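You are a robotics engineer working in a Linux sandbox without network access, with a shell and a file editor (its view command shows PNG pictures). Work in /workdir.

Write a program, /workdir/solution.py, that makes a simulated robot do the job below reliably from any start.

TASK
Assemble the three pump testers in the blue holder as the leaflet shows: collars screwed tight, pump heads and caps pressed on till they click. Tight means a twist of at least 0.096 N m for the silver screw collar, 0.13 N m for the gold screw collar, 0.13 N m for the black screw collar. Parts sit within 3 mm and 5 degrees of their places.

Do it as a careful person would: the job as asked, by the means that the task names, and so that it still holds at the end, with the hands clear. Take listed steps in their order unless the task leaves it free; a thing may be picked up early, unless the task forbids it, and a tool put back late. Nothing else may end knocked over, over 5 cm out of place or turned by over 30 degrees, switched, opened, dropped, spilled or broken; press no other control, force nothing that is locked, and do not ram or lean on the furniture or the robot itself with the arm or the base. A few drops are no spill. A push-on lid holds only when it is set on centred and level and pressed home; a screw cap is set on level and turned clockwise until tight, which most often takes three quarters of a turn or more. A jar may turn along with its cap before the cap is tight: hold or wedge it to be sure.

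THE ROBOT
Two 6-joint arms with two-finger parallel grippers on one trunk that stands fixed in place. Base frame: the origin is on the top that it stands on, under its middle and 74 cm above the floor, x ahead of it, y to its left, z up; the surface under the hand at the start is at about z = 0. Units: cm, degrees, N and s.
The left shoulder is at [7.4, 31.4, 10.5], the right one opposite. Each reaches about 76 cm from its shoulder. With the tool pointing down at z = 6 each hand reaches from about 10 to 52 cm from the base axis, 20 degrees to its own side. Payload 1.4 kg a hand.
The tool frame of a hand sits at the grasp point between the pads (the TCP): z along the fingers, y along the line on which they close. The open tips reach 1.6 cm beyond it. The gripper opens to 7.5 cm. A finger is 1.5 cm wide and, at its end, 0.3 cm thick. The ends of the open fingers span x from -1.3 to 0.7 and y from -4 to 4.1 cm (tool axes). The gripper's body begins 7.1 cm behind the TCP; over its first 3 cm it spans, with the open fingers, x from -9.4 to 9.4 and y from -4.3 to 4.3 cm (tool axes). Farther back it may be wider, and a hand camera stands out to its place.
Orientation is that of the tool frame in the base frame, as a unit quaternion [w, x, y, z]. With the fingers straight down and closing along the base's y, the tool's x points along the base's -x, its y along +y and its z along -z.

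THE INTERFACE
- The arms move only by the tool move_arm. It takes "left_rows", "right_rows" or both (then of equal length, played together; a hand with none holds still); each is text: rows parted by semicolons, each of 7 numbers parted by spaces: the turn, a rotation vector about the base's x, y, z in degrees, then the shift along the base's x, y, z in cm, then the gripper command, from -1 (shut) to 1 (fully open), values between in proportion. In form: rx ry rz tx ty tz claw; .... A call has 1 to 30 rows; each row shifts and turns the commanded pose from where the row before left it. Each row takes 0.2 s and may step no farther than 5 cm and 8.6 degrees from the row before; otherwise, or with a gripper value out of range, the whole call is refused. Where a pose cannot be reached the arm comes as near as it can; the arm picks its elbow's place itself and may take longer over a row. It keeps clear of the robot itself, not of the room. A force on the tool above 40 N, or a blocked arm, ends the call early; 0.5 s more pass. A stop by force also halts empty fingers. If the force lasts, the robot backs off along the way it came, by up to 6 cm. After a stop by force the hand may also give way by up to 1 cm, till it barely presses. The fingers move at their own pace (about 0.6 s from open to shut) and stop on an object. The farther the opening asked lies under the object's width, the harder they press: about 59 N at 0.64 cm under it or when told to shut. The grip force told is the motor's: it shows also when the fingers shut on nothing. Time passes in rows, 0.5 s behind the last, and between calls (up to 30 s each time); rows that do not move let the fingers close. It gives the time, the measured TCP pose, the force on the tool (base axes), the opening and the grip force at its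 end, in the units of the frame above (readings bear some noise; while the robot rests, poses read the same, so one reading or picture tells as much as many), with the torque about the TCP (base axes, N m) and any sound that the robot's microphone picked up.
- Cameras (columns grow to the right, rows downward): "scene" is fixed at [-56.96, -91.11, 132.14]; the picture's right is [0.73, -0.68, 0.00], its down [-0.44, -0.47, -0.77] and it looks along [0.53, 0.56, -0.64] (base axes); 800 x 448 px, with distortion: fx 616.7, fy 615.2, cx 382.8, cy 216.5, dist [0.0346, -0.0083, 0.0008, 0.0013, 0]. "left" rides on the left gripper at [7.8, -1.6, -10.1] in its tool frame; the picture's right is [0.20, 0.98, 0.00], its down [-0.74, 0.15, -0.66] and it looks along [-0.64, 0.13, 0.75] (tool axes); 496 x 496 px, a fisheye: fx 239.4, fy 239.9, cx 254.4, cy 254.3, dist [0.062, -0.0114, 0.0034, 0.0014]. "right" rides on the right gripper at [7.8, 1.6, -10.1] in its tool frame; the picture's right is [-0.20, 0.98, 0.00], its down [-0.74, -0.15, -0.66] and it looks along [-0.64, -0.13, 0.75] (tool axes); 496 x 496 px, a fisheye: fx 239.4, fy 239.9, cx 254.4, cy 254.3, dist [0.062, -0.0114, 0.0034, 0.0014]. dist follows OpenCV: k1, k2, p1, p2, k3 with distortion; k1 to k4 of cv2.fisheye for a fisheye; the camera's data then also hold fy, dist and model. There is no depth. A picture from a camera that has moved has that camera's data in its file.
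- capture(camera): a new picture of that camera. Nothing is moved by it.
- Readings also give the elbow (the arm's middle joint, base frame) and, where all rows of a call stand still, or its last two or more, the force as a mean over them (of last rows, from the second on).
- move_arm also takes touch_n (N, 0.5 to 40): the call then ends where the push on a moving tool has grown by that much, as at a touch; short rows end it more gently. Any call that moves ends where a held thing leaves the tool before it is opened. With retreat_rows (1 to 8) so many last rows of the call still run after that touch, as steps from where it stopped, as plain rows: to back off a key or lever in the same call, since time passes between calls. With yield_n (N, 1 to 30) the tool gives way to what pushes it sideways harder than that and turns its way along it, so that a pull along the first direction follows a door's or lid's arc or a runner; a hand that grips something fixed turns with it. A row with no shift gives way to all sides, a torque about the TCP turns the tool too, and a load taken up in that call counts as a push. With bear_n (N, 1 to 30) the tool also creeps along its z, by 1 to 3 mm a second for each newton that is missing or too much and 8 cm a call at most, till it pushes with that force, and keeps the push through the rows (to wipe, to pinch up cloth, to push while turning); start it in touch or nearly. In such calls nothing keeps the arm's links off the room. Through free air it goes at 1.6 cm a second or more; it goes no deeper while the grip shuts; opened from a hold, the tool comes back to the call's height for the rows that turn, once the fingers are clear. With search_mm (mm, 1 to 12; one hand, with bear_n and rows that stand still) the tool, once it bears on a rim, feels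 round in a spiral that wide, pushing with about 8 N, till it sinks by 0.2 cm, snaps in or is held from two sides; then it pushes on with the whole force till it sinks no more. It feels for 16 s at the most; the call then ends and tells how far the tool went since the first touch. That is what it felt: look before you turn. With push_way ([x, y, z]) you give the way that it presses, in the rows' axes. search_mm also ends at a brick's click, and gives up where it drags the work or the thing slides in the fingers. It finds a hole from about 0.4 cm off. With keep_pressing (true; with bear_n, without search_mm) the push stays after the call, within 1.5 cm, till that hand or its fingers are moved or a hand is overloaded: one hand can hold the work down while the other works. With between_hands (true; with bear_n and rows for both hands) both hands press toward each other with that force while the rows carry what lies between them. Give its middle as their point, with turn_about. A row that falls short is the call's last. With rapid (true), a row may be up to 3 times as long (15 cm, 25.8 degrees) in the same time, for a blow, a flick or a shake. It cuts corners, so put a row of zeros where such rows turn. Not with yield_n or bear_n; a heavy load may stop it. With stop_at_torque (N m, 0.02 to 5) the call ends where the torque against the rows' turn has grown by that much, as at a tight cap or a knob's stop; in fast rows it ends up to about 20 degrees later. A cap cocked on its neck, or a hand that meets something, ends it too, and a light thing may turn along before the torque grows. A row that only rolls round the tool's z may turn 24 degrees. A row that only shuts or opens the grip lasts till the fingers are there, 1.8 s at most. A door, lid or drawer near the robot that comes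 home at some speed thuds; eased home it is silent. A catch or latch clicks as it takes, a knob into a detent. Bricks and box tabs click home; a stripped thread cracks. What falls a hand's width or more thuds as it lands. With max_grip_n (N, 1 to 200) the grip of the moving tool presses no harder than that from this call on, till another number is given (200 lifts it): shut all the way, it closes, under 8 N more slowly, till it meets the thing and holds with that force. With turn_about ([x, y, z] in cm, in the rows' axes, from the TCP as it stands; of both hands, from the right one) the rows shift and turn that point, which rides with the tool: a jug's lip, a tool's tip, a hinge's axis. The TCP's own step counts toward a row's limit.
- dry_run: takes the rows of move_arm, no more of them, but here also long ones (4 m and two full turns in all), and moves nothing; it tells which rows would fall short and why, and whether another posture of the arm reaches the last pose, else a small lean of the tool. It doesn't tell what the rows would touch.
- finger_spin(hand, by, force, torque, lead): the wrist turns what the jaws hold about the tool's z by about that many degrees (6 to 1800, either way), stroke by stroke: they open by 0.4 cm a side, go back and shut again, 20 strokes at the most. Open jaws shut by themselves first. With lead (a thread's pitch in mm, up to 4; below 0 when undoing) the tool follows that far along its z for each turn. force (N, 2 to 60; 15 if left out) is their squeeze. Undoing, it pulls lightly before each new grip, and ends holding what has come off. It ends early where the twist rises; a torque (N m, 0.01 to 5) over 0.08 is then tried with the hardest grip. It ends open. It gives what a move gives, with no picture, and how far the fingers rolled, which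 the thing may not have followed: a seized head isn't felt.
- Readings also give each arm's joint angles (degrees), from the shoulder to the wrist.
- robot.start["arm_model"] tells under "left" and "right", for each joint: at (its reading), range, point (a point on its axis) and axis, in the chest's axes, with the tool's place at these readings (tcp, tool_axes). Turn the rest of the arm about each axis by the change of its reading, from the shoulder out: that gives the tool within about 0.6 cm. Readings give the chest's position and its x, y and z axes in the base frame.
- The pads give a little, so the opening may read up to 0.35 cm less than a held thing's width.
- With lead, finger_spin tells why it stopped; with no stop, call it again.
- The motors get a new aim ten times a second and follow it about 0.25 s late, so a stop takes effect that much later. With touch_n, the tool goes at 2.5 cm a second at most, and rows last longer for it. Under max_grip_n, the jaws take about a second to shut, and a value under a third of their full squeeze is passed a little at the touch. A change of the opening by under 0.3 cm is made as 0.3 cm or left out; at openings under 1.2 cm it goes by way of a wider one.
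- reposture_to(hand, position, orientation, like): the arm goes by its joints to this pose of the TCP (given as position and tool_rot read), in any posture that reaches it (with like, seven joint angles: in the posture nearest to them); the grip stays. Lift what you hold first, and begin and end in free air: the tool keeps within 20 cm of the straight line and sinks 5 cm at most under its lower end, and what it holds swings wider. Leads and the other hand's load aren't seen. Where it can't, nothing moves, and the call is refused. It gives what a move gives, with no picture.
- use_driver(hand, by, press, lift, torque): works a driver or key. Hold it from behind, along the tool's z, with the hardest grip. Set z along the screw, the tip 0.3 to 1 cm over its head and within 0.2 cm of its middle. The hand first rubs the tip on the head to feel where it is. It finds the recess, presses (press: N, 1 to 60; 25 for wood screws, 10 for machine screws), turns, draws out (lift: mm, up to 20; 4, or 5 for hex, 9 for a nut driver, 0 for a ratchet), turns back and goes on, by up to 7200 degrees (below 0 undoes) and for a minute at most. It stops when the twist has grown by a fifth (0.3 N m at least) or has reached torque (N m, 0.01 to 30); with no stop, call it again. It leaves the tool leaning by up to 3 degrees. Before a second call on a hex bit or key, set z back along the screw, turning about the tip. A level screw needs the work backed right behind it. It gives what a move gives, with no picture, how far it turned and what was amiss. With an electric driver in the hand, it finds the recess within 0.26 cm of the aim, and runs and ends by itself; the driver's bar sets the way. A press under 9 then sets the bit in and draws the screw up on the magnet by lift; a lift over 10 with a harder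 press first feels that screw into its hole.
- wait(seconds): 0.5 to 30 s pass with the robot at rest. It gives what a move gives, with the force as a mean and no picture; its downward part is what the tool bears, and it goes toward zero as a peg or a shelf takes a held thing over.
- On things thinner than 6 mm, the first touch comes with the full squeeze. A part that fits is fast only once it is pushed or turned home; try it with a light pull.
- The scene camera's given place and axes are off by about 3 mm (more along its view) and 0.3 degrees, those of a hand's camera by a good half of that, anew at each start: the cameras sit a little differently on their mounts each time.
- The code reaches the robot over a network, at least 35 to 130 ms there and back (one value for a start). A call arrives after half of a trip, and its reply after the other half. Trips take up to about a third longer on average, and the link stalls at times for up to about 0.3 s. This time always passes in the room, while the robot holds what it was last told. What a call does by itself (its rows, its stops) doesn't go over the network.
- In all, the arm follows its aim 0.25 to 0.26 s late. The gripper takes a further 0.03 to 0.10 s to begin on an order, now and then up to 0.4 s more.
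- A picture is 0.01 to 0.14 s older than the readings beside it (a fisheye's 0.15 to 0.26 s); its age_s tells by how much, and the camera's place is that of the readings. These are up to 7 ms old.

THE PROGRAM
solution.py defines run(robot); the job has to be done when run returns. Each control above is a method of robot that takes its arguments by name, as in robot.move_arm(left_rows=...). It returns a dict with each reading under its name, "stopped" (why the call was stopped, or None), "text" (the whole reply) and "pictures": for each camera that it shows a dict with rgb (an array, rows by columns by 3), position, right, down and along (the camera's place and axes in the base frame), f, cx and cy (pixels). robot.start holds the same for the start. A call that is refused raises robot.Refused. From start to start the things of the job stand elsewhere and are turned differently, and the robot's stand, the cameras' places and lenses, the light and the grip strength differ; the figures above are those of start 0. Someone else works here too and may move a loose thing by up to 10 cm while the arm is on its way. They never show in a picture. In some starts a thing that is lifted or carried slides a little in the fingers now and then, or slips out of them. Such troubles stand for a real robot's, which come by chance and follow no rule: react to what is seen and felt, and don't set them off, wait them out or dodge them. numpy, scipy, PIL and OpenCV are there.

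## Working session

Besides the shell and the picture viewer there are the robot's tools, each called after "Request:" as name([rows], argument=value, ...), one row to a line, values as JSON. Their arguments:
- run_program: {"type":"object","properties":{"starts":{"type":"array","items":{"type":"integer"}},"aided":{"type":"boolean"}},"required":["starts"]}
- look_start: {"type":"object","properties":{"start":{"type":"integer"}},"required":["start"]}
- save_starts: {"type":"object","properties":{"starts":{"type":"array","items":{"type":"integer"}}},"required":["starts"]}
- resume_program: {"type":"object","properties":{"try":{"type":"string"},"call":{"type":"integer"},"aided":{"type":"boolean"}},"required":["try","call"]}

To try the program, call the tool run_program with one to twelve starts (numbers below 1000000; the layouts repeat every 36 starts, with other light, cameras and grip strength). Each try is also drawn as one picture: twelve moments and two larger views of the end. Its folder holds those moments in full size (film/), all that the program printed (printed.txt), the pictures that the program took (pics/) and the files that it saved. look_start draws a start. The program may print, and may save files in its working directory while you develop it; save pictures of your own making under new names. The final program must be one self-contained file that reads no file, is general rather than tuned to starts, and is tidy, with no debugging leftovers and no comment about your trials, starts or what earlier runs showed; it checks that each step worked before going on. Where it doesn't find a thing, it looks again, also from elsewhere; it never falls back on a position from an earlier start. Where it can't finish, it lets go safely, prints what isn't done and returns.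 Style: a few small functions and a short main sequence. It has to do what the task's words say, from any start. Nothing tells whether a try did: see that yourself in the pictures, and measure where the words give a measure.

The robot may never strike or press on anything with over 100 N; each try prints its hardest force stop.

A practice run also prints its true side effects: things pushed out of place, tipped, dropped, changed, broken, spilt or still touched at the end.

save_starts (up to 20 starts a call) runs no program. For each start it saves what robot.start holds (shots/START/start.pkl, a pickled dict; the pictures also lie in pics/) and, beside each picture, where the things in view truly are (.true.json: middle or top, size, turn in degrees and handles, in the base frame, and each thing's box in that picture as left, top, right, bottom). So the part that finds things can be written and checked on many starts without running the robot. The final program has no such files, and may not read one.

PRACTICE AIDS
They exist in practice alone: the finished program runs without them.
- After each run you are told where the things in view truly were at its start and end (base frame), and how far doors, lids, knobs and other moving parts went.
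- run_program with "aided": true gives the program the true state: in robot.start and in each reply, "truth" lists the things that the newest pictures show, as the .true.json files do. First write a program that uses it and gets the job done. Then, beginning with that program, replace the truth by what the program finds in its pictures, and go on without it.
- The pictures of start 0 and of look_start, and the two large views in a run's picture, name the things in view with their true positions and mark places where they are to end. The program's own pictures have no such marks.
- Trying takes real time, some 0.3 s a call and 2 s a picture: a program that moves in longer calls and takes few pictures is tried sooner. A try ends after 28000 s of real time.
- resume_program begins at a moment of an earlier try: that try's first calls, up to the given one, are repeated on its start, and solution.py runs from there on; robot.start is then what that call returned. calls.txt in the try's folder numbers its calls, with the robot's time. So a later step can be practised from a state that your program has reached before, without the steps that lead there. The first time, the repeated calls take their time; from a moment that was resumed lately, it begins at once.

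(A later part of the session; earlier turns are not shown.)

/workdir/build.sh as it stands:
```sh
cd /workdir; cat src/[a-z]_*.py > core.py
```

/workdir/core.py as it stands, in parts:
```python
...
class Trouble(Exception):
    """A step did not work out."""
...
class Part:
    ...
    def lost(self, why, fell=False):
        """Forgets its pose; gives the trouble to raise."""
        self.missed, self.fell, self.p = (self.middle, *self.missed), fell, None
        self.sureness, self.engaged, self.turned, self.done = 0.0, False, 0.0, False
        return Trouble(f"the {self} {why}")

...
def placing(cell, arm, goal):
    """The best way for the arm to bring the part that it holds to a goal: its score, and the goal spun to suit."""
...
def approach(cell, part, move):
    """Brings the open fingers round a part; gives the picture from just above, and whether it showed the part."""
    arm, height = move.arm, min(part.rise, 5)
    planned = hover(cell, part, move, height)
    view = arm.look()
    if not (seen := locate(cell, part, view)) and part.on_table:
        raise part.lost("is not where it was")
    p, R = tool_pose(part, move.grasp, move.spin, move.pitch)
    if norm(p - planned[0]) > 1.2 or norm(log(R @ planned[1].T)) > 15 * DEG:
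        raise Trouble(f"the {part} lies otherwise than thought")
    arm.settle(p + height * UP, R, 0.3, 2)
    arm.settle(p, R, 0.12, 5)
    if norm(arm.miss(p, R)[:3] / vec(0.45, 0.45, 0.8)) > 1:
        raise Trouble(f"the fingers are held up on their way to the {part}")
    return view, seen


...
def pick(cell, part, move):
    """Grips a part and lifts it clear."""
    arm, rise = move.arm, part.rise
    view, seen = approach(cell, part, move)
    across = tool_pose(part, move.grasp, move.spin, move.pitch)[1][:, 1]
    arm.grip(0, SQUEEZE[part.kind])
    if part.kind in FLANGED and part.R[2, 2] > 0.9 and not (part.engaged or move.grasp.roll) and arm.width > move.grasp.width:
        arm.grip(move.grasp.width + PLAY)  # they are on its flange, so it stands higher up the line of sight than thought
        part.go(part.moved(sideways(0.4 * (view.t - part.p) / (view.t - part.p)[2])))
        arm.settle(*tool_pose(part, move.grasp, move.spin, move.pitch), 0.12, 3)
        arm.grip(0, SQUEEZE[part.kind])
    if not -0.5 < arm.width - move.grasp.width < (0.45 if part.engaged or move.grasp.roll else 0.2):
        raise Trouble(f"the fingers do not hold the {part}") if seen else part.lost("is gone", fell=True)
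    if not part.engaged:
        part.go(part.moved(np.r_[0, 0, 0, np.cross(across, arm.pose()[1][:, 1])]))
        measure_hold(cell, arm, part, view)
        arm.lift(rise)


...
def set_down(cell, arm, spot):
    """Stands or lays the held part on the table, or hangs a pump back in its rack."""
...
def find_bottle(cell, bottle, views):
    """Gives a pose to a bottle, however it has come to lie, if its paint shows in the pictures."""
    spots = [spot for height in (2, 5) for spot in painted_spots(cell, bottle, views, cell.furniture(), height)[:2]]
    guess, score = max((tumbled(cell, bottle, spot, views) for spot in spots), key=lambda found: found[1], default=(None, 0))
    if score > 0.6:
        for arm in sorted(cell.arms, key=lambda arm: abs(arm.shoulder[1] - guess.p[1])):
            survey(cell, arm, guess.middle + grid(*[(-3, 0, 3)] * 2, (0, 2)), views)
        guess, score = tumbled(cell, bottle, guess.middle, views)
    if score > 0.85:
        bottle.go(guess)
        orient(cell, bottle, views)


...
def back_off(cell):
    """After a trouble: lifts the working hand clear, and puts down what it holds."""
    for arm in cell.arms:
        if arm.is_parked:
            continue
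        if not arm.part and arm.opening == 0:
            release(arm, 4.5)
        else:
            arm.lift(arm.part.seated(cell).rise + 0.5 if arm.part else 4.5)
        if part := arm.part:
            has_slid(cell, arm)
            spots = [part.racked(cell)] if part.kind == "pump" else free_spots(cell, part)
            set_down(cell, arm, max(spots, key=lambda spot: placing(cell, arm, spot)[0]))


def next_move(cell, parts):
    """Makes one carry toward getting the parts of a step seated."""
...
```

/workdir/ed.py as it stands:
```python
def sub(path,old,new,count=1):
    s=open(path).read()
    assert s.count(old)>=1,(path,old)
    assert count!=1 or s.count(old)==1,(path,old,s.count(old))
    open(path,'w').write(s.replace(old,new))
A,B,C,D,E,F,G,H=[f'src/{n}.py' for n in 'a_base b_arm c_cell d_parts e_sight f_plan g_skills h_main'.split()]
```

```bash
cd /workdir; cat src/d_parts.py src/f_plan.py
```

```text
# ---------------------------------------------------------------- the parts

KINDS = ("bottle", "pump", "collar", "head", "cap")
NECK_HEIGHT, FLANGE = 1.5, 0.15


def circle(radius, z):
    """Points round a level circle, with its directions there."""
    R = turn(2, np.linspace(0, 2 * np.pi, int(8 * radius) + 8, endpoint=False))
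    return np.stack([radius * R[..., 0] + z * UP, R[..., 1]], 1)


@dataclass(frozen=True)
class Grasp:
    """Where on a part's axis the fingers close and on what width; a twist makes them close along that axis."""
    height: float
    width: float
    twist: float = 0.0
    roll: float = 0.0
    short: float = 0.0  # by how much they stop short, to pinch with their very ends


@dataclass(eq=False)
class Part:
    """A part with its pose: z runs up its axis from its seat, x points to its label or nozzle."""
    kind: str
    tester: Tester
    p: np.ndarray = None
    R: np.ndarray = None
    sureness: float = 0.0  # how sure it is which way the labels or the open end face
    missed: tuple = ()  # the places at which it has gone missing, the latest first
    fell: bool = False
    engaged: bool = False  # it is on its thread or half pressed on, and must not be lifted
    turned: float = 0.0  # how far it has been screwed on
    done: bool = False

    def __str__(self):
        return f"{self.tester.bottle} {self.kind}"

    def sections(self):
        """Rows (radius, bottom, top) up the axis; a bottle's first is square."""
        t = self.tester
        return {"bottle": [(t.width / 2, 0, t.height - NECK_HEIGHT), (t.neck / 2, t.height - NECK_HEIGHT, t.height)],
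                "pump": [(0.15, 2.7 - t.pump_length, -2), (0.5, -2, 0), (t.neck / 2 - 0.05, 0, FLANGE),
                         (0.57, FLANGE, 1.5), (0.25, 1.5, 2.7)],
                "collar": [(t.collar / 2 + 0.15, 0, 0.5), (t.collar / 2, 0.5, 1.8)],
                "head": [(t.head / 2, 0, 1.6)],
                "cap": [(t.collar / 2 + 0.22, 0, 5)]}[self.kind]

    def rings(self):
        """Rows (radius, height) of the circles that show on it besides its sections' rims."""
        t, r = self.tester, self.sections()[0][0]
        return {"bottle": [(t.neck / 2 - 0.33, t.height)], "collar": [(0.66, 1.8)],
                "cap": [(r, 0.95), (r - 0.27, 5)]}.get(self.kind, [])

    @property
    def middle(self):
        return self.p + self.R[:, 2] * (self.sections()[0][1] + self.sections()[-1][2]) / 2

    @property
    def on_table(self):
        return self.toppled or self.middle[2] < (self.tester.height / 2 + 0.3 if self.kind == "bottle" else 3)

    @property
    def toppled(self):
        return self.kind == "bottle" and self.R[2, 2] < 0.95

    def covers(self, points, margin):
        """Which points (in its own frame) lie within it, or less than a margin outside."""
        inside = np.zeros(points.shape[:-1], bool)
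        for k, (r, foot, top) in enumerate(self.sections()):
            out = np.abs(points[..., :2]).max(-1) if (self.kind, k) == ("bottle", 0) else norm(points[..., :2])
            inside |= (out < r + margin) & (points[..., 2] > foot - margin) & (points[..., 2] < top + margin)
        return inside

    def marks(self, eye):
        """Points on the edges that it shows to an eye, and the directions of these edges."""
        eye = (eye - self.p) @ self.R
        rows = [circle(r, z) for r, z in self.rings()]
        for k, (r, foot, top) in enumerate(self.sections()):
            heights = np.linspace(foot, top, int(2 * (top - foot)) + 3)[1:-1]
            if (self.kind, k) == ("bottle", 0):
                rows += [outline(rectangle(-r, r, -r, r, z), [6] * 4)[:, :2] for z in (foot, top)]
                sides = grid((0.05 - r, r - 0.05), (0.05 - r, r - 0.05))
            else:
                rows += [circle(r, foot), circle(r, top)]
                a = np.arctan2(eye[1], eye[0]) + vec(-1, 1) * np.arccos(min(r / norm(eye[:2]), 1))
                sides = r * np.c_[np.cos(a), np.sin(a)]
            rows.append([((*side, z), UP) for side in sides for z in heights])
        points, ways = np.vstack(rows).transpose(1, 0, 2)
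        rays = points + np.geomspace(0.1, 9, 14)[:, None, None] * unit(eye - points)
        shown = ~self.covers(rays, -0.02).any(0)
        return points[shown] @ self.R.T + self.p, ways[shown] @ self.R.T

    def patches(self, eye):
        """Its paints, each with points that show this paint to an eye."""
        t, r = self.tester, self.sections()[0][0]
        rings = {"bottle": [(t.bottle, 0.6 * r, 1), (t.bottle, 0.4 * r, t.height - 1.2)],
                 "pump": [(t.colour, 0.3, 0.8), ("silver", 0.3, -1)],
                 "collar": [(t.colour, 0.65 * r, 0.6), (t.colour, 0.8 * r, 1.6)],
                 "head": [(t.colour, 0.45 * r, 0.6), (t.colour, 0.45 * r, 1.4)],
                 "cap": [(t.colour, r, 0.45), ("silver", 0.6 * r, 2.7)]}[self.kind]
        for paint, radius, z in rings:
            ring = circle(radius, 0)[:, 0] @ self.R.T
            facing = ring[np.argsort(ring @ (self.p - eye))[:7]] if radius == r else ring
            yield paint, self.p + self.R[:, 2] * z + facing

    def stances(self, upset):
        """The ways in which it may rest on the table: as it was laid out, or after a fall."""
        lying = list(turn(2, np.arange(0, 360, 20) * DEG) @ turn(1, (84 if self.kind == "pump" else 90) * DEG))
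        standing = list(turn(2, np.arange(0, 90, 15) * DEG)) if self.kind == "bottle" else [np.eye(3)]
        if not upset:
            return lying if self.kind == "cap" else standing
        return lying if self.kind == "pump" else lying + standing + [turn(0, np.pi)]

    def resting(self, spot, R):
        """A copy that rests on the table with its middle (a pump: with its flange) over a spot."""
        r, foot, top = np.array(self.sections()).T
        height = np.max(r * norm(R[:2, 2]) - np.minimum(foot * R[2, 2], top * R[2, 2]))
        centre = 0 if self.kind == "pump" else top[-1] / 2
        return Part(self.kind, self.tester, vec(*spot[:2] - R[:2, 2] * centre, height), R)

    def go(self, other):
        self.p, self.R = other.p, other.R

    def lost(self, why, fell=False):
        """Forgets its pose; gives the trouble to raise."""
        self.missed, self.fell, self.p = (self.middle, *self.missed), fell, None
        self.sureness, self.engaged, self.turned, self.done = 0.0, False, 0.0, False
        return Trouble(f"the {self} {why}")

    def placed(self, p, R):
        """A copy, taken from one frame into another."""
        return Part(self.kind, self.tester, p + R @ self.p, R @ self.R)

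    def moved(self, motion):
        """A copy, shifted and turned about its middle."""
        R = exp(motion[3:])
        return Part(self.kind, self.tester, self.middle + motion[:3] + R @ (self.p - self.middle), R @ self.R)

    def solids(self):
        solids = [post(0, 0, r, top, foot) for r, foot, top in self.sections()]
        if self.kind == "bottle":
            solids[0] = Solid(solids[0].centre, solids[0].half + solids[0].radius * vec(1, 1, 0))
        return [solid.moved(self.p, self.R) for solid in solids]

    def balls(self):
        """Balls (x, y, z, radius) that cover it."""
        wide = 1.3 if self.kind == "bottle" else 1
        return np.array([(*self.p + self.R[:, 2] * z, r * wide) for r, foot, top in self.sections()
                         for z in np.linspace(foot + 0.6 * r, top - 0.3 * r, int((top - foot) / 1.2) + 1)])

    def grasps(self):
        """The ways in which fingers can hold it; the first serves for seating it."""
        t, wide, rolls = self.tester, 2 * self.sections()[0][0], (-13 * DEG, 13 * DEG)
        return {"bottle": [Grasp(t.height - 3.2, wide), Grasp(t.height - 0.6, t.neck), Grasp(t.height - 2.3, wide),
                           Grasp(t.height / 2 - 1.2, wide), Grasp(0.9, wide)], "pump": [Grasp(1.35, 1.14)],
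                "collar": [Grasp(1.55, t.collar)] + [Grasp(1.7, t.collar, roll=roll) for roll in rolls],
                "head": [Grasp(1.1, wide), Grasp(0.9, wide, short=0.4)] + [Grasp(1.45, wide, roll=roll) for roll in rolls],
                "cap": [Grasp(3.6, wide), Grasp(2, wide), Grasp(2.5, 5, twist=np.pi / 2)]}[self.kind]

    def seated(self, cell):
        """A copy at its place in the finished tester."""
        t = self.tester
        mouth = POCKET_FLOOR + t.height
        z = {"bottle": POCKET_FLOOR, "pump": mouth, "collar": mouth - 1.3, "head": mouth + 1.8, "cap": mouth - 0.9}[self.kind]
        p, R = cell.frame()
        return Part(self.kind, t, p + R @ vec(0, t.pocket_y, z), R)

    def gates(self):
        """Rows (height above its seat, free drop below, play) of the edges on which it may catch on its way down."""
        return {"bottle": [(HOLDER_TOP - POCKET_FLOOR, 1.6, 0.18)], "pump": [(self.tester.pump_length - 2.7, 3.8, 0.6), (2, 2, 0.2)],
                "collar": [(2.7, 1.1, 0.5), (1.5, 0.9, 0.18)], "head": [(0.8, 0.7, 0.2)],
                "cap": [(4.3, 1.2, 0.6), (1.45, 1.2, 0.19)]}[self.kind]

    def ledge(self):
        """How far aside of its seat it is sure to land on what stands there, and at what height above the seat."""
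        return {"bottle": (0.7, HOLDER_TOP - POCKET_FLOOR), "collar": (self.tester.collar / 2 - 0.05, 3.93),
                "head": (0.6, 0.8), "cap": (self.tester.collar / 2 - 0.1, 4.3)}[self.kind]

    @property
    def rise(self):
        """How far above this place it is clear of what holds it."""
        seated = {"bottle": 5, "pump": self.tester.pump_length - 1.2, "collar": 5.3, "head": 2.4, "cap": 5.8}[self.kind]
        return 4 if self.on_table and self.kind != "bottle" else seated

    def racked(self, cell):
        """A copy of a pump at its place in the rack."""
        p, R = cell.frame()
        return Part(self.kind, self.tester, p + R @ vec(RACK_X, self.tester.rack_y, RACK_TOP), R)


# ---------------------------------------------------------------- planning grasps

SPINS = np.arange(0, 360, 7.5) * DEG
PITCHES = np.arange(-125, 126, 5) * DEG
BEST_PITCH = {"bottle": 15, "pump": 30, "collar": 15, "head": 15, "cap": 55}
PRESSED = ("head", "cap")
PLAY = 1.2  # how much wider than a part the fingers open


@dataclass
class Move:
    """One carry: the arm, its hold on the part where it lies, and the part's next place."""
    arm: Arm
    grasp: Grasp
    pitch: float
    spin: float
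    goal: Part
    score: float
    index: tuple  # of the hold among the scores


def tool_pose(part, grasp, spin, pitch):
    """The tool's pose when it holds a part."""
    R = part.R @ attitude(spin, pitch, grasp.roll) @ turn(2, grasp.twist)
    return part.p + part.R[:, 2] * grasp.height - R @ (GRIP + grasp.short * UP), R


def hold_room(cell, arm, part, p, R, width, rise, more=()):
    """How safe tool poses on a part are (0 to 1), from its place up to a height above it."""
    rises = 0, rise / 2, rise
    stack = [other for other in cell.parts if other.tester is part.tester and (
        other.kind == part.kind or other.p is not None and norm((other.p - part.p)[:2]) < 1)]
    hand, solids = hand_balls(arm.side, width + PLAY), cell.solids(arm, stack) + list(more)
    hand = hand[hand[:, 3] > 0.46] if part.kind == "pump" else hand
    slack = np.min([arm.slack(inverse(arm.shoulder, p + UP * z, R)) for z in (-0.5, *rises)], 0)
    score = np.minimum(0.3 + slack / (9 * DEG), 1) * (slack > 0)
    for z in rises:
        if (left := score > 0).any():
            q = inverse(arm.shoulder, p[left] + UP * z, R[left])
            allowed = 0.25 + 0.75 * allowed_room(arm.side, arm.to_motors(q), width + PLAY)
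            score[left] = np.minimum(score[left], (np.minimum(clearance(arm.shoulder, q, hand, solids), allowed) + cell.leeway) / 1.65)
    if part.on_table and (left := score > 0).any():  # the camera should see it from above
        near = [solid for solid in solids if solid.distance(part.middle) < 9]
        score[left] *= 1 - 0.6 * behind(near, part.middle, p[left] + R[left] @ arm.mount[0] + 4 * UP)
    elif part.kind in PRESSED and (left := score > 0).any():
        strength = np.minimum(arm.strength(inverse(arm.shoulder, p[left], R[left]), width) / 36, 1)
        score[left] *= 0.05 + 0.95 * strength ** 3 if part.engaged else 0.7 + 0.3 * strength
    return np.maximum(score, 0)


def novelty(cell, arm, part, p, R):
    """A factor that counts against tool poses like those in which the part has given trouble."""
    factor = np.ones(len(p))
    for name, other, p0, R0 in cell.tried:
        if name == str(part) and other is arm:
            factor *= 1 - 0.4 * np.exp(-(norm(log(R @ R0.T)) / (20 * DEG)) ** 2) * (norm(p - p0) < 3)
    return factor


def hold_scores(cell, part, more=()):
    """How good each hold (arm, grasp, spin, pitch) on a part is, for taking it from its place or setting it there."""
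    spin, pitch = grid(SPINS, PITCHES).T
    best = (15 if part.engaged else BEST_PITCH[part.kind]) * DEG
    scores = np.zeros((2, len(part.grasps()), len(spin)))
    for (a, arm), (g, grasp) in product(enumerate(cell.arms), enumerate(part.grasps())):
        p, R = tool_pose(part, grasp, spin, pitch)
        fits = (np.abs(R[:, 2, 1]) < (0.72 if part.toppled else 0.3)) & (R[:, 2, 2] < 0.05) & (part.on_table or g == 0)
        fits &= np.cos(4 * spin) > 0.999 if part.kind == "bottle" and grasp.width == part.tester.width else True
        fits &= (pitch > 0) & (pitch < 100 * DEG) if part.toppled and grasp.width == part.tester.neck else True
        fits &= np.abs(np.sin(pitch)) > 0.999 if grasp.twist else True
        fits &= abs(part.R[2, 2]) > 0.5 or not grasp.roll
        fits &= np.abs(pitch - 20 * DEG) < 16 * DEG if part.kind == "collar" and not part.on_table else True
        if part.on_table:
            liking = (0.7 - 0.3 * R[:, 2, 2]) * (1 - np.abs(R[:, 2, 1])) * (1 - 0.15 * min(g, 1) - 0.1 * grasp.twist)
        else:
            liking = np.maximum(1 - 0.7 * np.abs(pitch - best), 0.6 - 0.4 * np.abs(pitch + best))
        if fits.any():
            room = hold_room(cell, arm, part, p[fits], R[fits], grasp.width, part.rise, more)
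            scores[a, g, fits] = room * np.maximum(liking[fits], 0) * novelty(cell, arm, part, p[fits], R[fits])
    return scores.reshape(2, -1, len(SPINS), len(PITCHES))


def best_move(cell, here, there, goal):
    """The move with the best hold that suits two places. A standing round part may arrive spun any way."""
    apart = np.subtract.outer(SPINS, SPINS)[..., None]
    alike = np.cos(2 * apart) > 0.999 if goal.kind == "bottle" else np.ones(apart.shape)
    here, there = here[:, :, :, None], there[:, :, None]
    both = (0.8 * np.minimum(here, there) + 0.2 * here * there) * alike
    arm, grasp, spin, _, pitch = np.unravel_index(both.argmax(), both.shape)
    return Move(cell.arms[arm], goal.grasps()[grasp], PITCHES[pitch], SPINS[spin], goal, both.max(), (arm, grasp, spin, pitch))


def leave(cell, part, move):
    """How good a hold can be at best, for the room that the controller leaves it. Near the robot's body a dry run tells."""
    arm, opening = move.arm, move.grasp.width + PLAY
    p, R = tool_pose(part, move.grasp, move.spin, move.pitch)
    shifts = np.vstack([vec(1, 0.5, 0)[:, None] * part.rise * UP] + [r * turn(2, np.arange(4) * np.pi / 2)[..., 0] for r in (0.25, 0.6)])
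    q = arm.to_motors(inverse(arm.shoulder, p + shifts, R))
    q = np.clip(np.where(np.isnan(q), q[2], q), LOWEST, HIGHEST)
    if allowed_room(arm.side, q, opening).min() > 1.5 and abs(q[2, 0]) < 75 * DEG:
        return 1.0
    cell.park(cell.arms[arm is cell.arms[0]])
    outside = np.clip(q[0] * vec(0.8, 1, 1, 1, 1, 1) - vec(0, 0.15, 0.3, 0, 0, 0), LOWEST, HIGHEST)
    barred = arm.barred(np.vstack([np.linspace(arm.aim, outside, 7)[1:], (outside + q[0]) / 2, q]), opening)
    return min([0 if k < 10 else 0.04 if k < 14 else 0.15 for k in barred if k > 6], default=1.0)


def feasible_move(cell, part, here, there, goal):
    """The best move whose hold the controller allows; those that it does not are marked down in the scores."""
    while (move := best_move(cell, here, there, goal)).score > 0:
        if here[move.index] <= (most := leave(cell, part, move)):
            break
        here[move.index] = most
    return move


def free_spots(cell, part, count=45):
    """Copies of a part that rest on the bare table, well away from all else."""
    spots = RANDOM.uniform((16, cell.holder[1] - 45, 1), (40, cell.holder[1] + 45, 1), (60 * count, 3))
    room = np.min([solid.distance(spots) for solid in cell.furniture() + cell.part_solids([part])], 0)
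    nearest = max([np.eye(3), turn(1, np.pi / 2), turn(1, np.pi)], key=lambda R: -abs(R[2, 2] - part.R[2, 2]))
    stances = [nearest, nearest, np.eye(3)] + [turn(1, np.pi / 2)] * int(part.R[2, 2] < -0.5 or part.kind == "cap")
    if part.toppled:
        stances = [np.eye(3), turn(1, np.pi / 2), turn(0, np.pi / 2)]
    spots = spots[np.argsort(-np.minimum(room, 7.5), kind="stable")][:count]
    return [part.resting(spot, turn(2, RANDOM.uniform(0, 2 * np.pi)) @ stances[k % len(stances)])
            for k, spot in enumerate(spots)]


def direct_move(cell, part):
    seat, here = part.seated(cell), hold_scores(cell, part)
    return feasible_move(cell, part, here, here if part.engaged else hold_scores(cell, seat), seat)


def relay_move(cell, part, more=()):
    """The best move to a spot on the table from which the part is easier to seat."""
    seat, moves = part.seated(cell), []
    here, there = hold_scores(cell, part), hold_scores(cell, seat)
    for spot in free_spots(cell, part):
        at = hold_scores(cell, spot, more)
        moves.append(feasible_move(cell, part, here, at, spot))
        onward = best_move(cell, at, there, seat).score + 0.05 * at.max()
        moves[-1].score = 0.5 * min(moves[-1].score, onward) + 0.1 * moves[-1].score * onward
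    return max(moves, key=lambda move: move.score)


def making_room(cell, part):
    """The moves that take a loose neighbour out of the way to a part, each with that neighbour."""
    before, keep_free = hold_scores(cell, part).max(), [post(*part.middle[:2], 12, 5)]
    for other in cell.parts:
        if other is not part and other.p is not None and other.on_table and norm(other.middle - part.middle) < 22:
            p, other.p = other.p, None
            after = hold_scores(cell, part).max()
            other.p = p
            if after > 1.5 * before + 0.1:
                move = relay_move(cell, other, keep_free)
                move.score = min(move.score, 0.5 * after)
                yield other, move


def choose(cell, parts):
    """The part that is best taken next to get on with the parts of one step, and its move."""
    options = [(part, direct_move(cell, part)) for part in parts]
    if max(move.score for _, move in options) < 0.42:
        options += [(part, relay_move(cell, part)) for part in parts if part.kind != "pump" and not part.engaged]
    if max(move.score for _, move in options) < 0.12:
        options += [option for part in parts for option in making_room(cell, part)]
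    part, move = max(options, key=lambda option: option[1].score)
    if move.score < 0.02 and cell.leeway < 0.8:
        cell.leeway += 0.2
        return choose(cell, parts)
    if move.score <= 0:
        cell.leeway = LEEWAY
        if part.on_table and not part.missed:
            raise part.lost("cannot be reached where it seems to be")
        raise Hopeless(f"there is no way to take hold of the {part}")
    return part, move


def hemmed_in(cell):
    """A small part that is better moved out of its corner before the testers stand in the way, and that move."""
    testers = [solid for part in cell.parts for solid in part.seated(cell).solids()]
    for part in cell.parts:
        if part.kind != "bottle" and part.p is not None and part.on_table:
            later = hold_scores(cell, part, testers).max()
            if later < 0.4 and hold_scores(cell, part).max() > later + 0.12:
                return part, relay_move(cell, part, testers)
    return None


def placing(cell, arm, goal):
    """The best way for the arm to bring the part that it holds to a goal: its score, and the goal spun to suit."""
    spun = goal.R @ turn(2, (0, np.pi) if goal.kind == "bottle" else SPINS)
    R = spun @ arm.held.R.T
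    p = goal.p - R @ arm.held.p
    way = np.nan_to_num(norm(inverse(arm.shoulder, p, R) - arm.joints()))
    scores = hold_room(cell, arm, goal, p, R, arm.width, goal.rise) * (1 - 0.04 * way) * (1 - np.abs(R[:, 2, 1]))
    scores *= novelty(cell, arm, goal, p, R)
    return scores.max(), Part(goal.kind, goal.tester, goal.p, spun[scores.argmax()])
```

```bash
cd /workdir; cat src/e_sight.py
```

```text
# ---------------------------------------------------------------- seeing the parts

# Shades (see below) of the bottles, of the metal and plastic parts and of the holder, less those of the wood.
PAINTS = {"serum": (-0.8, -1.05, -1.6), "foundation": (-0.2, 0.5, -0.15), "cleanser": (-0.3, -1.4, 0.8),
          "silver": (-0.15, -0.7, -0.17), "gold": (-0.45, 1.5, 0.63), "black": (-1.2, -0.75, -0.22),
          "wood": (-0.1, 0, 0), "blue": (-0.7, -2.9, -0.2)}
PAINT_SPREAD = vec(0.4, 0.4, 0.22)
MOTIONS = np.eye(6)


def shades(rgb):
    """Brightness, redness over blueness, and greenness, on a logarithmic scale."""
    return np.log(rgb + 8) @ np.float32([[1, 9, -7], [1, 0, 14], [1, -9, -7]]) / 3


def edge_field(view):
    """How sharply an edge stands out at each pixel, as a vector at twice the edge's angle."""
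    if view.field is None:
        image = cv2.GaussianBlur(shades(view.rgb) * np.float32([1, 0.4, 0.3]), (0, 0), 0.7)
        gx, gy = (cv2.Scharr(image, cv2.CV_32F, *order) / 32 for order in ((1, 0), (0, 1)))
        energy = cv2.GaussianBlur((gx * gx + gy * gy).sum(2), (0, 0), 2.5) + 0.025 ** 2
        view.field = np.dstack([(gy * gy - gx * gx).sum(2), -2 * (gx * gy).sum(2)]) / energy[..., None]
    return view.field


def wood_shade(view):
    if view.wood is None:
        seen = shades(view.rgb[10:300:5, ::5]).reshape(-1, 3)
        wooden = seen[(seen[:, 1] > 0.9) & (seen[:, 0] > 3.8)]
        view.wood = np.median(wooden, 0) if len(wooden) > 60 else vec(4.9, 1.3, 0.2)
    return view.wood


def edge_fit(part, view, motions, hiding=()):
    """How well the part's edges agree with a picture after each small motion (shift, turn)."""
    points, ways = part.marks(view.t)
    shown = visible(view, points, hiding)
    if shown.sum() < 8:
        return np.zeros(len(motions))
    points, ways = points[shown], ways[shown]
    way = unit(view.project(points + 0.01 * ways) - view.project(points))
    doubled = np.c_[way[:, 0] ** 2 - way[:, 1] ** 2, 2 * way[:, 0] * way[:, 1]]
    moved = (points - part.middle) @ exp(motions[:, 3:]).transpose(0, 2, 1) + part.middle + motions[:, None, :3]
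    fits = np.tanh(0.6 * (sample(edge_field(view), view.project(moved)) * doubled).sum(-1))
    return fits.sum(1) / max(len(points), len(shown) / 2)


def fit(part, view, ranges, steps, hiding=()):
    """The part moved, by up to the given motions either way, to where it fits a picture best; and how well."""
    ranges = np.array(ranges)
    for _ in range(3):
        motions = grid(*[np.linspace(-1, 1, n) for n in steps]) @ ranges
        scores = edge_fit(part, view, motions, hiding)
        part = part.moved(motions[scores.argmax()])
        ranges, steps = ranges * 1.5 / (np.array(steps)[:, None] - 1), [5] * len(steps)
    return part, scores.max()


def paint_chance(view, paint, colours):
    """For colours in a picture, the chance that they are those of the paint."""
    seen = shades(colours) - wood_shade(view)
    likeness = {name: 1 / (1 + norm((seen - shade) / PAINT_SPREAD) ** 2) ** 2 for name, shade in PAINTS.items()}
    return likeness[paint] / sum(likeness.values())


def paint_shares(view, paint, points):
    return paint_chance(view, paint, sample(view.rgb, view.project(points)))


def paint_fit(part, view, hiding=()):
    """How well a picture shows the part's own colours at its place, and wood beside it (0 to 1)."""

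    def share(paint, points):
        points = points[~behind(hiding, view.t, points)]
        return paint_shares(view, paint, points).mean() if len(points) else 0.4

    ring = circle(part.sections()[0][0] + 1.2, 0)[:, 0] + part.middle * vec(1, 1, 0)
    beside_it = share("wood", ring[np.argsort(norm(ring - view.t))[:len(ring) // 2]])
    return np.prod([share(*patch) ** 0.5 for patch in part.patches(view.t)]) * (0.65 + 0.35 * beside_it)


def label_evidence(bottle, view, hiding):
    """How much a picture speaks for the labels, with their red strips, being on the bottle's x faces."""
    r, evidence = bottle.tester.width / 2, 0.0
    strips = grid(bottle.tester.height - 4.6 + vec(-0.4, 0, 0.4, 1.3), np.linspace(0.7 - r, r - 0.7, 7), [r])[:, ::-1]
    for k, R in enumerate(bottle.R @ turn(2, np.arange(4) * np.pi / 2)):
        points = strips @ R.T + bottle.p
        facing = unit(view.t - points[10]) @ R[:, 0]
        if facing > 0.2 and visible(view, points, hiding).mean() > 0.8:
            red, green, _ = np.log(sample(view.rgb, view.project(points)) + 8).T
            redness = np.median((red - green).reshape(4, 7), 1)
            evidence += (-1) ** k * facing * np.clip((redness[:3].max() - redness[3] - 0.2) / 0.15, -1, 2)
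    return evidence


def band_evidence(cap, view, hiding):
    """How much a picture speaks for the band round the cap's open end being where its pose has it."""
    ring = circle(cap.sections()[0][0], 0)[:, 0] @ cap.R.T
    facing = ring[np.argsort(ring @ (cap.p - view.t))[:7]]
    points = cap.p + facing + vec(0.55, 1.5, 3.5, 4.45)[:, None, None] * cap.R[:, 2]
    if visible(view, points.reshape(-1, 3), hiding).mean() < 0.9:
        return 0.0
    steps = np.minimum(norm(np.diff(shades(sample(view.rgb, view.project(points))), axis=0)), 0.8).mean(1)
    return 8 * (steps[0] - steps[2]) * norm(np.cross(unit(view.t - cap.middle), cap.R[:, 2])) ** 4


def orient(cell, part, views):
    """Settles which faces of a bottle bear the labels, or which end of a cap is open."""
    test = {"bottle": label_evidence, "cap": band_evidence}.get(part.kind)
    hiding, evidence = cell.furniture() + cell.part_solids([part]), min(part.sureness, 1.5)
    for view in best_views(views, part.middle, hiding, 8) if test else ():
        seen, score = fit(part, view, 0.6 * MOTIONS[:2], (9, 9), hiding)
        evidence += test(seen, view, hiding) * np.clip(3 * score, 0, 1) * 25 / norm(view.t - part.p)
    if evidence < 0:
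        part.go(part.moved(np.r_[0, 0, 0, part.R[:, 2] * np.pi / 2 if part.kind == "bottle" else part.R[:, 0] * np.pi]))
    part.sureness = abs(evidence)


def oddness(views, xs, ys):
    """A map of how unlike bare wood the table looks in all pictures that show it."""
    points = np.stack(np.broadcast_arrays(xs[:, None], ys, 0.9), -1)
    total, weight = np.zeros((2, len(xs), len(ys)))
    for view in views:
        seen = shades(sample(cv2.GaussianBlur(view.rgb, (0, 0), 0.8), view.project(points)))
        wooden = np.float32(norm((seen - wood_shade(view)) / vec(0.55, 0.6, 0.3)) < 1)[..., None]
        around = cv2.blur(seen * wooden, (31, 31)) / (cv2.blur(wooden, (31, 31))[..., None] + 1e-6)
        quality = sight(view.arm, view.R[None], view.t[None], points.reshape(-1, 3)).reshape(total.shape)
        total += quality * np.log(cv2.blur(np.minimum(norm(seen - around), 0.6), (3, 3)) + 0.02)
        weight += quality
    return np.float32(np.exp(total / (weight + 1e-9)) * (weight > 0.05))


def table_map(cell, views):
    xs, ys = np.arange(2, 56, 0.25), cell.holder[1] + np.arange(-58, 57, 0.25)
    return oddness(views, xs, ys), grid(xs, ys, [0.3]).reshape(len(xs), len(ys), 3)


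def find_fixtures(cell):
    """Fits the leaflet's foot and the plates of the robot's stand to where the bare wood ends."""
    odd, points = table_map(cell, cell.views)

    def level(poses, xs, ys):
        at = grid(xs, ys, [0]) @ turn(2, -poses[:, 2]) + poses[:, None] * vec(1, 1, 0)
        return np.minimum(sample(odd, 4 * (at - points[0, 0])[..., 1::-1]), 0.5).mean(1)

    poses = grid(np.arange(2, 20, 0.4), np.arange(-32, -15, 0.5), np.arange(-12, 13) * DEG) + cell.holder
    width, depth = np.arange(-20.8, 21, 1.3), (0.5, 2, 3.5, 5)
    front = 2 * level(poses, (-0.45, 1.2), width) - level(poses, [-2.05], width)
    sides = level(poses, depth, (-20.3, 20.3)) - level(poses, depth, (-22.5, 22.5))
    cell.leaflet = poses[np.argmax(front + sides / 2)]
    poses, width = grid(np.arange(-3, 3, 0.1), [0], [0]), np.r_[21:40:1.5, -39:-20:1.5]
    cell.stand = poses[np.argmax(level(poses, (9.1, 9.4), width) - level(poses, (10.2, 10.5), width))]


def odd_spots(cell, views, known):
    """Places on the table where something lies that is none of the known solids."""
    odd, points = table_map(cell, views)
    taken = np.min([solid.distance(points) for solid in known], 0) < 0.9
    odd[taken] = 0.05
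    blobs = cv2.GaussianBlur(odd, (0, 0), 2) + cv2.GaussianBlur(odd, (0, 0), 5) - 1.5 * cv2.GaussianBlur(odd, (0, 0), 11)
    peaks = (blobs == maximum_filter(blobs, 15)) & (blobs > 0.1) & ~taken
    return points[peaks][np.argsort(-blobs[peaks])][:45]


def painted_spots(cell, part, views, known, height=None):
    """The places, at a height over the table, at which the pictures agree best on the part's paint."""
    xs, ys = np.arange(2, 56, 0.5), cell.holder[1] + np.arange(-58, 57, 0.5)
    paint, size = (part.tester.bottle, 2.5) if part.kind == "bottle" else (part.tester.colour, 0.9)
    points = grid(xs, ys, [height or size])
    total, weight = np.zeros((2, len(points)))
    for view in views:
        quality = sight(view.arm, view.R[None], view.t[None], points)[0]
        total += quality * paint_shares(view, paint, points)
        weight += quality
    free = np.min([solid.distance(points) for solid in known], 0) > 0.7
    share = cv2.GaussianBlur((free * total / (weight + 0.3)).reshape(len(xs), -1), (0, 0), size)
    peaks = np.flatnonzero((share == maximum_filter(share, 7)) & (share > 0.15))
    return points[peaks[np.argsort(-share.flat[peaks])[:4]]]


def best_views(views, point, hiding, count=5):
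    worth = [sight(view.arm, view.R[None], view.t[None], point[None])[0, 0] / norm(view.t - point) for view in views]
    ranked = (views[i] for i in np.argsort(worth)[::-1] if worth[i] > 0)
    return list(islice((view for view in ranked if not behind(hiding, view.t, point[None])[0]), count))


def weigh(part, views, reach, hiding):
    """The part shifted to where it fits several pictures best, each with some slack; and how well."""
    offsets = np.arange(-reach, reach + 0.01, 0.25)
    motions = grid(offsets, offsets) @ MOTIONS[:2]
    slack = 0.25 * norm(motions[:, None] - motions) ** 2
    fits = np.array([edge_fit(part, view, motions, hiding) - slack for view in views])
    weights = [1 / norm(view.t - part.p) for view in views]
    scores = np.average(fits.max(2), 0, weights)
    best = scores.argmax()
    paints = [paint_fit(part.moved(motions[i]), view, hiding) for i, view in zip(fits[:, best].argmax(1), views)]
    return part.moved(motions[best]), (scores[best] + 0.45 * np.average(paints, 0, weights)) * (1 - 0.3 / len(views))


def recognise(part, spot, views, stances, hiding):
    """The best pose for a part near a spot on the table, and its score."""
    guesses = [part.resting(spot, R) for R in stances]
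    if max(np.mean([paint_shares(view, *list(guess.patches(view.t))[1]) for view in views]) for guess in guesses[::3]) < 0.12:
        return None, 0.0
    best = max((weigh(guess, views[:3], 1.5, hiding) for guess in guesses), key=lambda found: found[1])[0]
    turns = (-10, -5, 0, 5, 10) if part.kind == "bottle" or abs(best.R[2, 2]) < 0.5 else (0,)
    return max((weigh(best.moved(MOTIONS[5] * a * DEG), views, 1, hiding) for a in turns), key=lambda found: found[1])


def find_parts(cell, parts, views, upset=False, enough=0.36):
    """Gives poses to those parts that the pictures show on the table."""
    known, found, places = cell.furniture() + cell.part_solids(parts), [], []
    hints = [(spot, parts) for spot in odd_spots(cell, views, known)]
    hints += [(spot, [part]) for part in parts for spot in painted_spots(cell, part, views, known)]
    for spot, likely in hints:
        near = best_views(views, vec(*spot[:2], 1.3), known)
        hiding = [solid for solid in known if solid.distance(spot + UP) < 4]
        found += [(*recognise(part, spot, near, part.stances(upset), hiding), part) for part in likely if near]
    found = [(guess, score * 0.75 ** sum(norm(guess.middle - place) < 1.5 for place in part.missed), part)
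             for guess, score, part in found if score > 0.25 and min(solid.distance(guess.middle * vec(1, 1, 0.1)) for solid in known) > 0.6]
    for guess, score, part in sorted(found, key=lambda entry: -entry[1]):
        place = next((place for place in places if norm(guess.middle - next(iter(place.values()))[0].middle) < 3), None)
        if place is None:
            places.append(place := {})
        place.setdefault(part, (guess, score))
    scores = np.array([[place.get(part, (None, 0))[1] for place in places] for part in parts])
    for i, j in zip(*linear_sum_assignment(scores, maximize=True)):
        if scores[i, j] > enough:
            parts[i].go(places[j][parts[i]][0])
            orient(cell, parts[i], views)


# ---------------------------------------------------------------- seeing a bottle that has tumbled

def silhouette(view, paint, spot, hiding):
    """An eye, rays round a spot, and their votes on whether they meet the paint. Labels and glare count for little."""
    points = spot + RANDOM.normal(0, 2.8, (600, 3))
    rays, colours = unit(points - view.t), sample(cv2.GaussianBlur(view.rgb, (0, 0), 1), view.project(points))
    own, wood, blue = (paint_chance(view, name, colours) for name in (paint, "wood", "blue"))
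    votes = np.clip(2.5 * own - 0.5, 0, 1.1) - 0.7 * (wood + blue) - 0.1
    shown = visible(view, view.t + rays * (norm(spot - view.t) - 1.5), hiding)
    return view.t, np.float32(rays), np.where(shown, votes, np.maximum(votes, 0))


def overlap(bottle, motions, silhouettes):
    """How well a bottle covers its silhouettes, and stays above the table, after each motion."""
    R, total = exp(motions[:, 3:]) @ bottle.R, 0
    p = bottle.middle + motions[:, :3] - R[..., 2] * bottle.tester.height / 2
    for eye, rays, votes in silhouettes:
        start, ways = np.float32((eye - p)[:, None] @ R).transpose(2, 0, 1), np.float32(R).transpose(2, 0, 1) @ rays.T + 1e-9
        hit = False
        for r, foot, top in bottle.sections():
            a, b = ((np.float32(corner)[:, None, None] - start) / ways for corner in ((-r, -r, foot), (r, r, top)))
            hit |= np.minimum(a, b).max(0) < np.maximum(a, b).min(0)
        total += hit @ votes
    lowest = np.min([p[:, 2] + z * R[:, 2, 2] - r * np.abs(R[:, 2, :2]).sum(1) for r, *ends in bottle.sections() for z in ends], 0)
    return total / sum(np.maximum(votes, 0).sum() + 30 for *_, votes in silhouettes) + 0.2 * np.minimum(lowest + 0.1, 0)


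def evolve(part, score, widest, narrowest, motions=np.zeros((96, 6))):
    """The part after the best motion that turns up as the best ones are varied less and less."""
    for spread in np.geomspace(widest, narrowest, 8):
        best = motions[np.argsort(-score(part, motions))[:len(motions) // 8]].repeat(8, 0)
        noise = RANDOM.normal(0, spread, best.shape) * (np.arange(len(best)) % 8 > 0)[:, None]
        motions = np.c_[best[:, :3] + noise[:, :3], log(exp(0.3 * noise[:, 3:]) @ exp(best[:, 3:]))]
    return part.moved(motions[0])


def tumbled(cell, bottle, spot, views):
    """The pose of any kind in which a bottle near a spot fits the pictures best, and its score."""
    hiding = [solid for solid in cell.furniture() + cell.part_solids([bottle]) if solid.distance(spot) < 12]
    if len(views := best_views(views, spot, [solid for solid in hiding if solid.distance(spot) > 0.5])) < 2:
        return None, 0.0

    def covering(guess, motions):
        return overlap(guess, motions, silhouettes)

    def fitting(guess, motions):
        return covering(guess, motions) + np.mean([edge_fit(guess, view, motions, hiding) for view in views], 0)

    def refined(guess):
        guess = evolve(evolve(guess, covering, 0.7, 0.1), fitting, 0.3, 0.05)
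        edges = [fit(guess, view, [sideways(0.3 * way) for way in view.R.T[:2]], (7, 7), hiding)[1] for view in views]
        return guess, covering(guess, np.zeros((1, 6)))[0] + np.mean(edges)

    best = Part(bottle.kind, bottle.tester, spot - bottle.tester.height / 2 * UP, np.eye(3))
    silhouettes = [silhouette(view, bottle.tester.bottle, spot, hiding) for view in views]
    best = evolve(best, covering, 1.2, 0.2, RANDOM.normal(0, 1.5, (600, 6)))
    silhouettes = [silhouette(view, bottle.tester.bottle, best.middle, hiding) for view in views]
    for rolls in (0, np.pi / 4), (0,), (0,):
        flipped = Part(best.kind, best.tester, best.p + best.R[:, 2] * best.sections()[0][2], best.R @ turn(0, np.pi))
        guesses = [guess.moved(np.r_[0, 0, 0, roll * guess.R[:, 2]]) for guess in (best, flipped) for roll in rolls]
        best, score = max(map(refined, guesses), key=lambda found: found[1])
    return settled(cell, best), score


def settled(cell, bottle):
    """A bottle that about rests on the table with a face, put exactly so; any other as it is."""
    up = bottle.R[2]
    face = np.round(up) * (np.abs(up) > 0.98)
    if not face.any() or STATION[0].moved(*cell.frame()).distance(bottle.middle * vec(1, 1, 0)) == 0:
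        return bottle
    flat = bottle.resting(bottle.middle, Rotation.align_vectors([UP], [bottle.R @ face])[0].as_matrix() @ bottle.R)
    return flat if abs(flat.middle[2] - bottle.middle[2]) < 0.6 else bottle
```

```bash
cd /workdir; cat > /tmp/e1.py <<'EOF'
from ed import *
sub(D,'''    def placed(self, p, R):''','''    def eludes(self, why):
        """Gives the trouble to raise when it cannot be taken; a toppled one may have shifted, and has to be found anew."""
        return self.lost(why, fell=True) if self.toppled else Trouble(f"the {self} {why}")

    def placed(self, p, R):''')
sub(G,'''raise Trouble(f"the {part} lies otherwise than thought")''','''raise Trouble(f"the {part} lies otherwise than thought")''')
sub(G,'''        raise Trouble(f"the fingers are held up on their way to the {part}")''','''        raise part.eludes("is not reached by the fingers")''')
sub(G,'''        raise Trouble(f"the fingers do not hold the {part}") if seen else part.lost("is gone", fell=True)''','''        raise part.eludes("is not held by the fingers") if seen else part.lost("is gone", fell=True)''')
sub(H,'''    if score > 0.85:''','''    if score > 0.92:''')
sub(H,'''            set_down(cell, arm, max(spots, key=lambda spot: placing(cell, arm, spot)[0]))
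''','''            set_down(cell, arm, max(spots, key=lambda spot: placing(cell, arm, spot)[0]))
            if part.fell and part.kind == "bottle":
                raise part.lost("may lie otherwise than thought", fell=True)
''')
EOF
python3 /tmp/e1.py 2>&1 || PYTHONPATH=/workdir python3 /tmp/e1.py; sh build.sh; grep -n "def eludes" core.py; grep -n "\.lost(" core.py; cat solution.py; cat tr.py
```

```text
1127:    def eludes(self, why):
467:                raise part.lost("slipped out of the fingers", fell=True)
1129:        return self.lost(why, fell=True) if self.toppled else Trouble(f"the {self} {why}")
1672:            raise part.lost("cannot be reached where it seems to be")
1739:        raise part.lost("is not where it was")
1777:        raise part.eludes("is not held by the fingers") if seen else part.lost("is gone", fell=True)
2071:        raise part.lost("does not show at its seat", fell=True)
2149:                part.lost("is knocked away", fell=True)
2189:                raise part.lost("may lie otherwise than thought", fell=True)
import sys;sys.path.insert(0,'/workdir')
import core,tr,drop
run=tr.guard(core.run)
"""dev tracing of core"""
import sys,time,pickle,copy,traceback,io
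import numpy as np, core, dv, aid
from core import *
np.set_printoptions(linewidth=200,suppress=True,precision=2)
G=dict(cell=None,robot=None,shots=[],out=None)
def P(*a):
    r=G['robot']
    if G['out'] is None: G['out']=open('trace.txt','w')
    print(f'[{r.n} {r.clock:.0f}]',*a,file=G['out'],flush=True)
def B(*a):
    P(*a); print(f'[{G["robot"].n} {G["robot"].clock:.0f}]',*a,flush=True)
def caller(k=2): return sys._getframe(k).f_code.co_name
def off():
    T=G['robot'].truth; c=G['cell']
    if 'off' not in G and 'short dip tube pump' in T and c.leaflet is not None: G['off']=aid.true_holder(T)-c.holder*vec(1,1,0)
    return G.get('off',np.zeros(3))
def terr(part,R=None):
    x=G['robot'].truth.get(aid.name(part))
    if not x or part.p is None: return ''
    d=np.array(x['centre'])-off()-part.middle
    s=f'T-B {d}'
    if R is not None: s+=f' (along {d@unit(np.cross(UP,R[:,1])):.2f} across {d@R[:,1]:.2f})'
    return s+f' tilt {x["tilt"]}/{np.degrees(np.arccos(np.clip(part.R[2,2],-1,1))):.0f}'+(' OLD' if x['n']<G['robot'].n-1 else '')
def wrap(owner,name,after=None,before=None):
    if 'db' in sys.modules: return
    f=getattr(owner,name)
    def g(*a,**k):
        c=caller()
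        if before: before(c,*a,**k)
        r=f(*a,**k)
        if after: after(c,r,*a,**k)
        return r
    setattr(owner,name,g)
def light(cell):
    c=copy.copy(cell); c.views=[]; b=io.BytesIO(); dv.P(b).dump(c); return b.getvalue()
def a_look(c,v,arm):
    v.n=G['robot'].n
    G['shots'].append(dict(n=v.n,caller=c,cell=light(G['cell']),arm=arm.name,view={k:x for k,x in v.__dict__.items() if k not in('rgb','arm')},truth=copy.deepcopy(G['robot'].truth),off=off(),part=G.get('part')))
    P('look',c,arm.name)
wrap(Arm,'look',a_look)
FIT=core.fit
def a_fit(c,r,part,view,ranges,steps,hiding=()):
    if c in('orient',) or not hasattr(view,'n'): return
    R=view.arm.pose()[1]; d=r[0].middle-part.middle
    P(f'  fit {c} {part} score {r[1]:.2f} paint {paint_fit(r[0],view):.2f} moved {d} rot {log(r[0].R@part.R.T)/DEG}',terr(r[0],R))
wrap(core,'fit',a_fit)
wrap(core,'orient',lambda c,r,cell,part,views:part.kind in('bottle','cap') and P(f'  orient {part} {part.sureness:.1f}'))
wrap(Arm,'settle',lambda c,r,arm,p,R,*a:P(f'   settle {c} {p} miss {arm.miss(p,R)[:3]} rot {arm.miss(p,R)[3:]/DEG} lines {G.pop("lines",0)} bias {arm.bias/DEG}'))
def a_line(c,r,arm,p,R,pace=0,force=0,*a,**k):
    if c=='settle': G['lines']=G.get('lines',0)+1
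    elif c!='lower': P(f'   line {c} {p} f {force} miss {arm.miss(p,R)[:3]} rot {arm.miss(p,R)[3:]/DEG} F {arm.force} w {arm.width}',arm.reply.get('heard',''))
wrap(Arm,'line',a_line)
wrap(Arm,'push',lambda c,r,arm,p,R,force:P(f'   push {c} f {force} at {arm.pose()[0]} miss {arm.miss(p,R)[:3]} rot {arm.miss(p,R)[3:]/DEG} F {arm.force} w {arm.width}',arm.reply.get('heard','')))
wrap(Arm,'travel',lambda c,r,arm,p,R,s:P(f'   travel {arm.name} {p} miss {arm.miss(p,R)[:3]} q {arm.motors/DEG}'))
wrap(Arm,'grip',lambda c,r,arm,*a:P(f'   grip {c} {a} w {arm.width} f {arm.reply[arm.name+"_finger_force"]}'))
def a_orbit(c,r,arm,axis,p,R,a,b,force=0,**o):
    T=turn(2,b); m=arm.miss(axis+T@(p-axis),T@R)
    P(f'    orbit {b/DEG:.0f} lag {(arm.aim-arm.motors-arm.bias)[5]*10:.2f} Mz {arm.moment[2]:.2f} miss {m[:3]} rot {m[3:]/DEG} F {arm.force} w {arm.width}')
wrap(Arm,'orbit',a_orbit)
def a_seen(c,r,cell,view,part):
    e=core.fit_holder(cell,view,np.repeat([0.3*DEG,0.2],3))[1]
    R=view.arm.pose()[1]; L=np.array([unit(np.cross(UP,R[:,1])),R[:,1],UP]); extra=''
    if 0:
        b=[x for x in cell.parts if x.kind=='bottle' and x.tester is part.tester][0]; b=b.placed(r.p-part.p,np.eye(3))
        f,sc=FIT(b,view,[sideways(0.4*L[0]),sideways(0.4*L[1])],(9,9),cell.furniture()+[s for x in cell.parts if x.tester is part.tester and x.kind==part.kind for s in x.solids()])
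        extra=f'bottlefit {L@(f.p-b.p)} {sc:.2f}'
    G['as_seen']=r
    P(f'  as_seen {c} shift {L@(r.p-part.p)} edges {len(e)}',extra)
wrap(core,'as_seen',a_seen)
def b_pick(c,cell,part,m):
    G['part']=cell.parts.index(part); G['hops']=0; G['t']=G['robot'].clock
    n=G['robot'].n; dv.save(dict(cell=light(cell),n=n,truth=G['robot'].truth,off=off()),f'ck_{n}.pkl'); save()
    P(f'PICK {part} {m.arm.name} at {part.middle} grasp {part.grasps().index(m.grasp)} pitch {m.pitch/DEG:.0f} spin {m.spin/DEG:.0f} score {m.score:.2f}','RELAY '+str(m.goal.middle) if m.goal.on_table else '',terr(part))
wrap(core,'pick',before=b_pick)
def rel(arm):
    part=arm.part; x=G['robot'].truth.get(aid.name(part))
    if not x: return ''
    R=arm.pose()[1]; L=np.array([unit(np.cross(UP,R[:,1])),R[:,1],UP])
    return f'TRUE {L@(np.array(x["centre"])-off()-part.seated(G["cell"]).middle)} tilt {x["tilt"]}'+(' OLD' if x['n']<G['robot'].n-1 else '')
def off_of(arm,goal):
    R=arm.pose()[1]; d=arm.part.p-goal.p
    return np.array([unit(np.cross(UP,R[:,1])),R[:,1],UP])@d
def a_peck(c,r,arm,goal,gate,drop):
    d=off_of(arm,goal); ok=d[2]<gate-drop/2; G['hops']+=not ok
    P(f'  PECK {goal} gate {gate:.2f} -> {d[2]-gate:.2f} {ok} at {off_of(arm,G["seen"])[:2]}',rel(arm))
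wrap(core,'peck',a_peck)
wrap(core,'feel_in',before=lambda c,cell,arm,goal,*a:G.update(seen=goal))
def a_gauge(c,r,cell,arm,goal):
    G['e']=(r.p-G['as_seen'].p)[2]; P(f'  GAUGE {goal} e {G["e"]:.2f}',rel(arm))
wrap(core,'gauge',a_gauge)
wrap(core,'stack_lean',lambda c,r,cell,view,goal,seen:P('  lean',hand_axes(view.arm,goal)@r/DEG))
wrap(Arm,'regain',before=lambda c,arm:arm.adrift and P('   REGAIN',c,(arm.aim-arm.motors-arm.bias)/DEG))
wrap(core,'press',before=lambda c,arm,part:P('  PRESS strength',arm.strength(arm.joints()[None],arm.width)))
def a_insert(c,r,cell,arm,goal):
    G['sum']=G.get('sum',[])+['!']*(not r)
    P(f'  INSERTED {goal} {r} {arm.name} e {G.pop("e",0):.2f} at {off_of(arm,G["as_seen"])} hops {G["hops"]}',rel(arm))
wrap(core,'goes_in',a_insert)
wrap(core,"lower",lambda c,r,arm,goal,floor,*a:P(f'   lower {c} -> {r:.2f} at {off_of(arm,goal)} F {arm.force}',rel(arm)))
wrap(core,'measure_hold',lambda c,r,cell,arm,part,b:P(f'  HOLD {part} held {arm.held.p}',terr(part,arm.pose()[1])))
wrap(core,'has_slid',lambda c,r,cell,arm,**k:P('  SLID' if r else '  still',c,arm.part,terr(arm.part,arm.pose()[1])))
def a_coax(c,r,arm,goal,gate,drop):
    G['coax']=G.get('coax',0)+1; P(f'  COAX {goal} gate {gate:.2f} -> {r[1]:.2f} {r[1]>drop/2} at {off_of(arm,G["seen"])[:2]}',rel(arm))
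wrap(core,'coax',a_coax)
wrap(core,'leave',lambda c,r,cell,part,move:r<1 and P('  leave',part,r,move.index))
def a_seat(c,r,cell,arm,part):
    P(f'DONE {part} hops {G["hops"]} time {G["robot"].clock-G["t"]:.0f}',terr(part))
    G.setdefault('sum',[]).append(f'{part.tester.bottle[0]}{part.kind[:2]}{G["hops"]}')
wrap(core,'seat',a_seat)
wrap(core,'search',before=lambda c,cell,part:P('SEARCH',part),after=lambda c,r,cell,part:P('FOUND',part,part.middle,terr(part)))
def a_explore(c,r,cell):
    P('holder',cell.holder,'off',off(),'leaflet',cell.leaflet,len(cell.views))
    for p in cell.parts: P('  ',p,None if p.p is None else p.middle,terr(p),'%.1f'%p.sureness)
wrap(core,'explore',a_explore)
wrap(Cell,'__init__',lambda c,r,cell,robot:G.update(cell=cell))
class Abort(Exception): pass
def cprint(*a):
    B(*a); G['troubles']=G.get('troubles',0)+a[0].startswith('Trying')
    if G['troubles']>G.get('most',9) or G['robot'].clock>3400: raise Abort
if 'db' not in sys.modules: core.print=cprint
def save(): pickle.dump(G['shots'],open('shots.pkl','wb'))
def guard(f):
    def run(robot):
        robot=G['robot']=dv.Spy(robot); robot.say=P; t=time.process_time()
        try: f(robot)
        except Abort: B('DEV ABORT')
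        except Exception: traceback.print_exc(file=sys.stdout)
        finally: dv.dump(robot); save(); B(*G.get('sum',[]),'cpu %.0f'%(time.process_time()-t))
    return run
def unlight(b,robot=None):
    class U(pickle.Unpickler):
        def persistent_load(s,i): return robot
    return U(io.BytesIO(b)).load()
def resume(path,robot):
    d=dv.load(path); robot.n=d['n']; robot.truth=d['truth']; G['off']=d['off']; G['cell']=unlight(d['cell'],robot); return G['cell']
```

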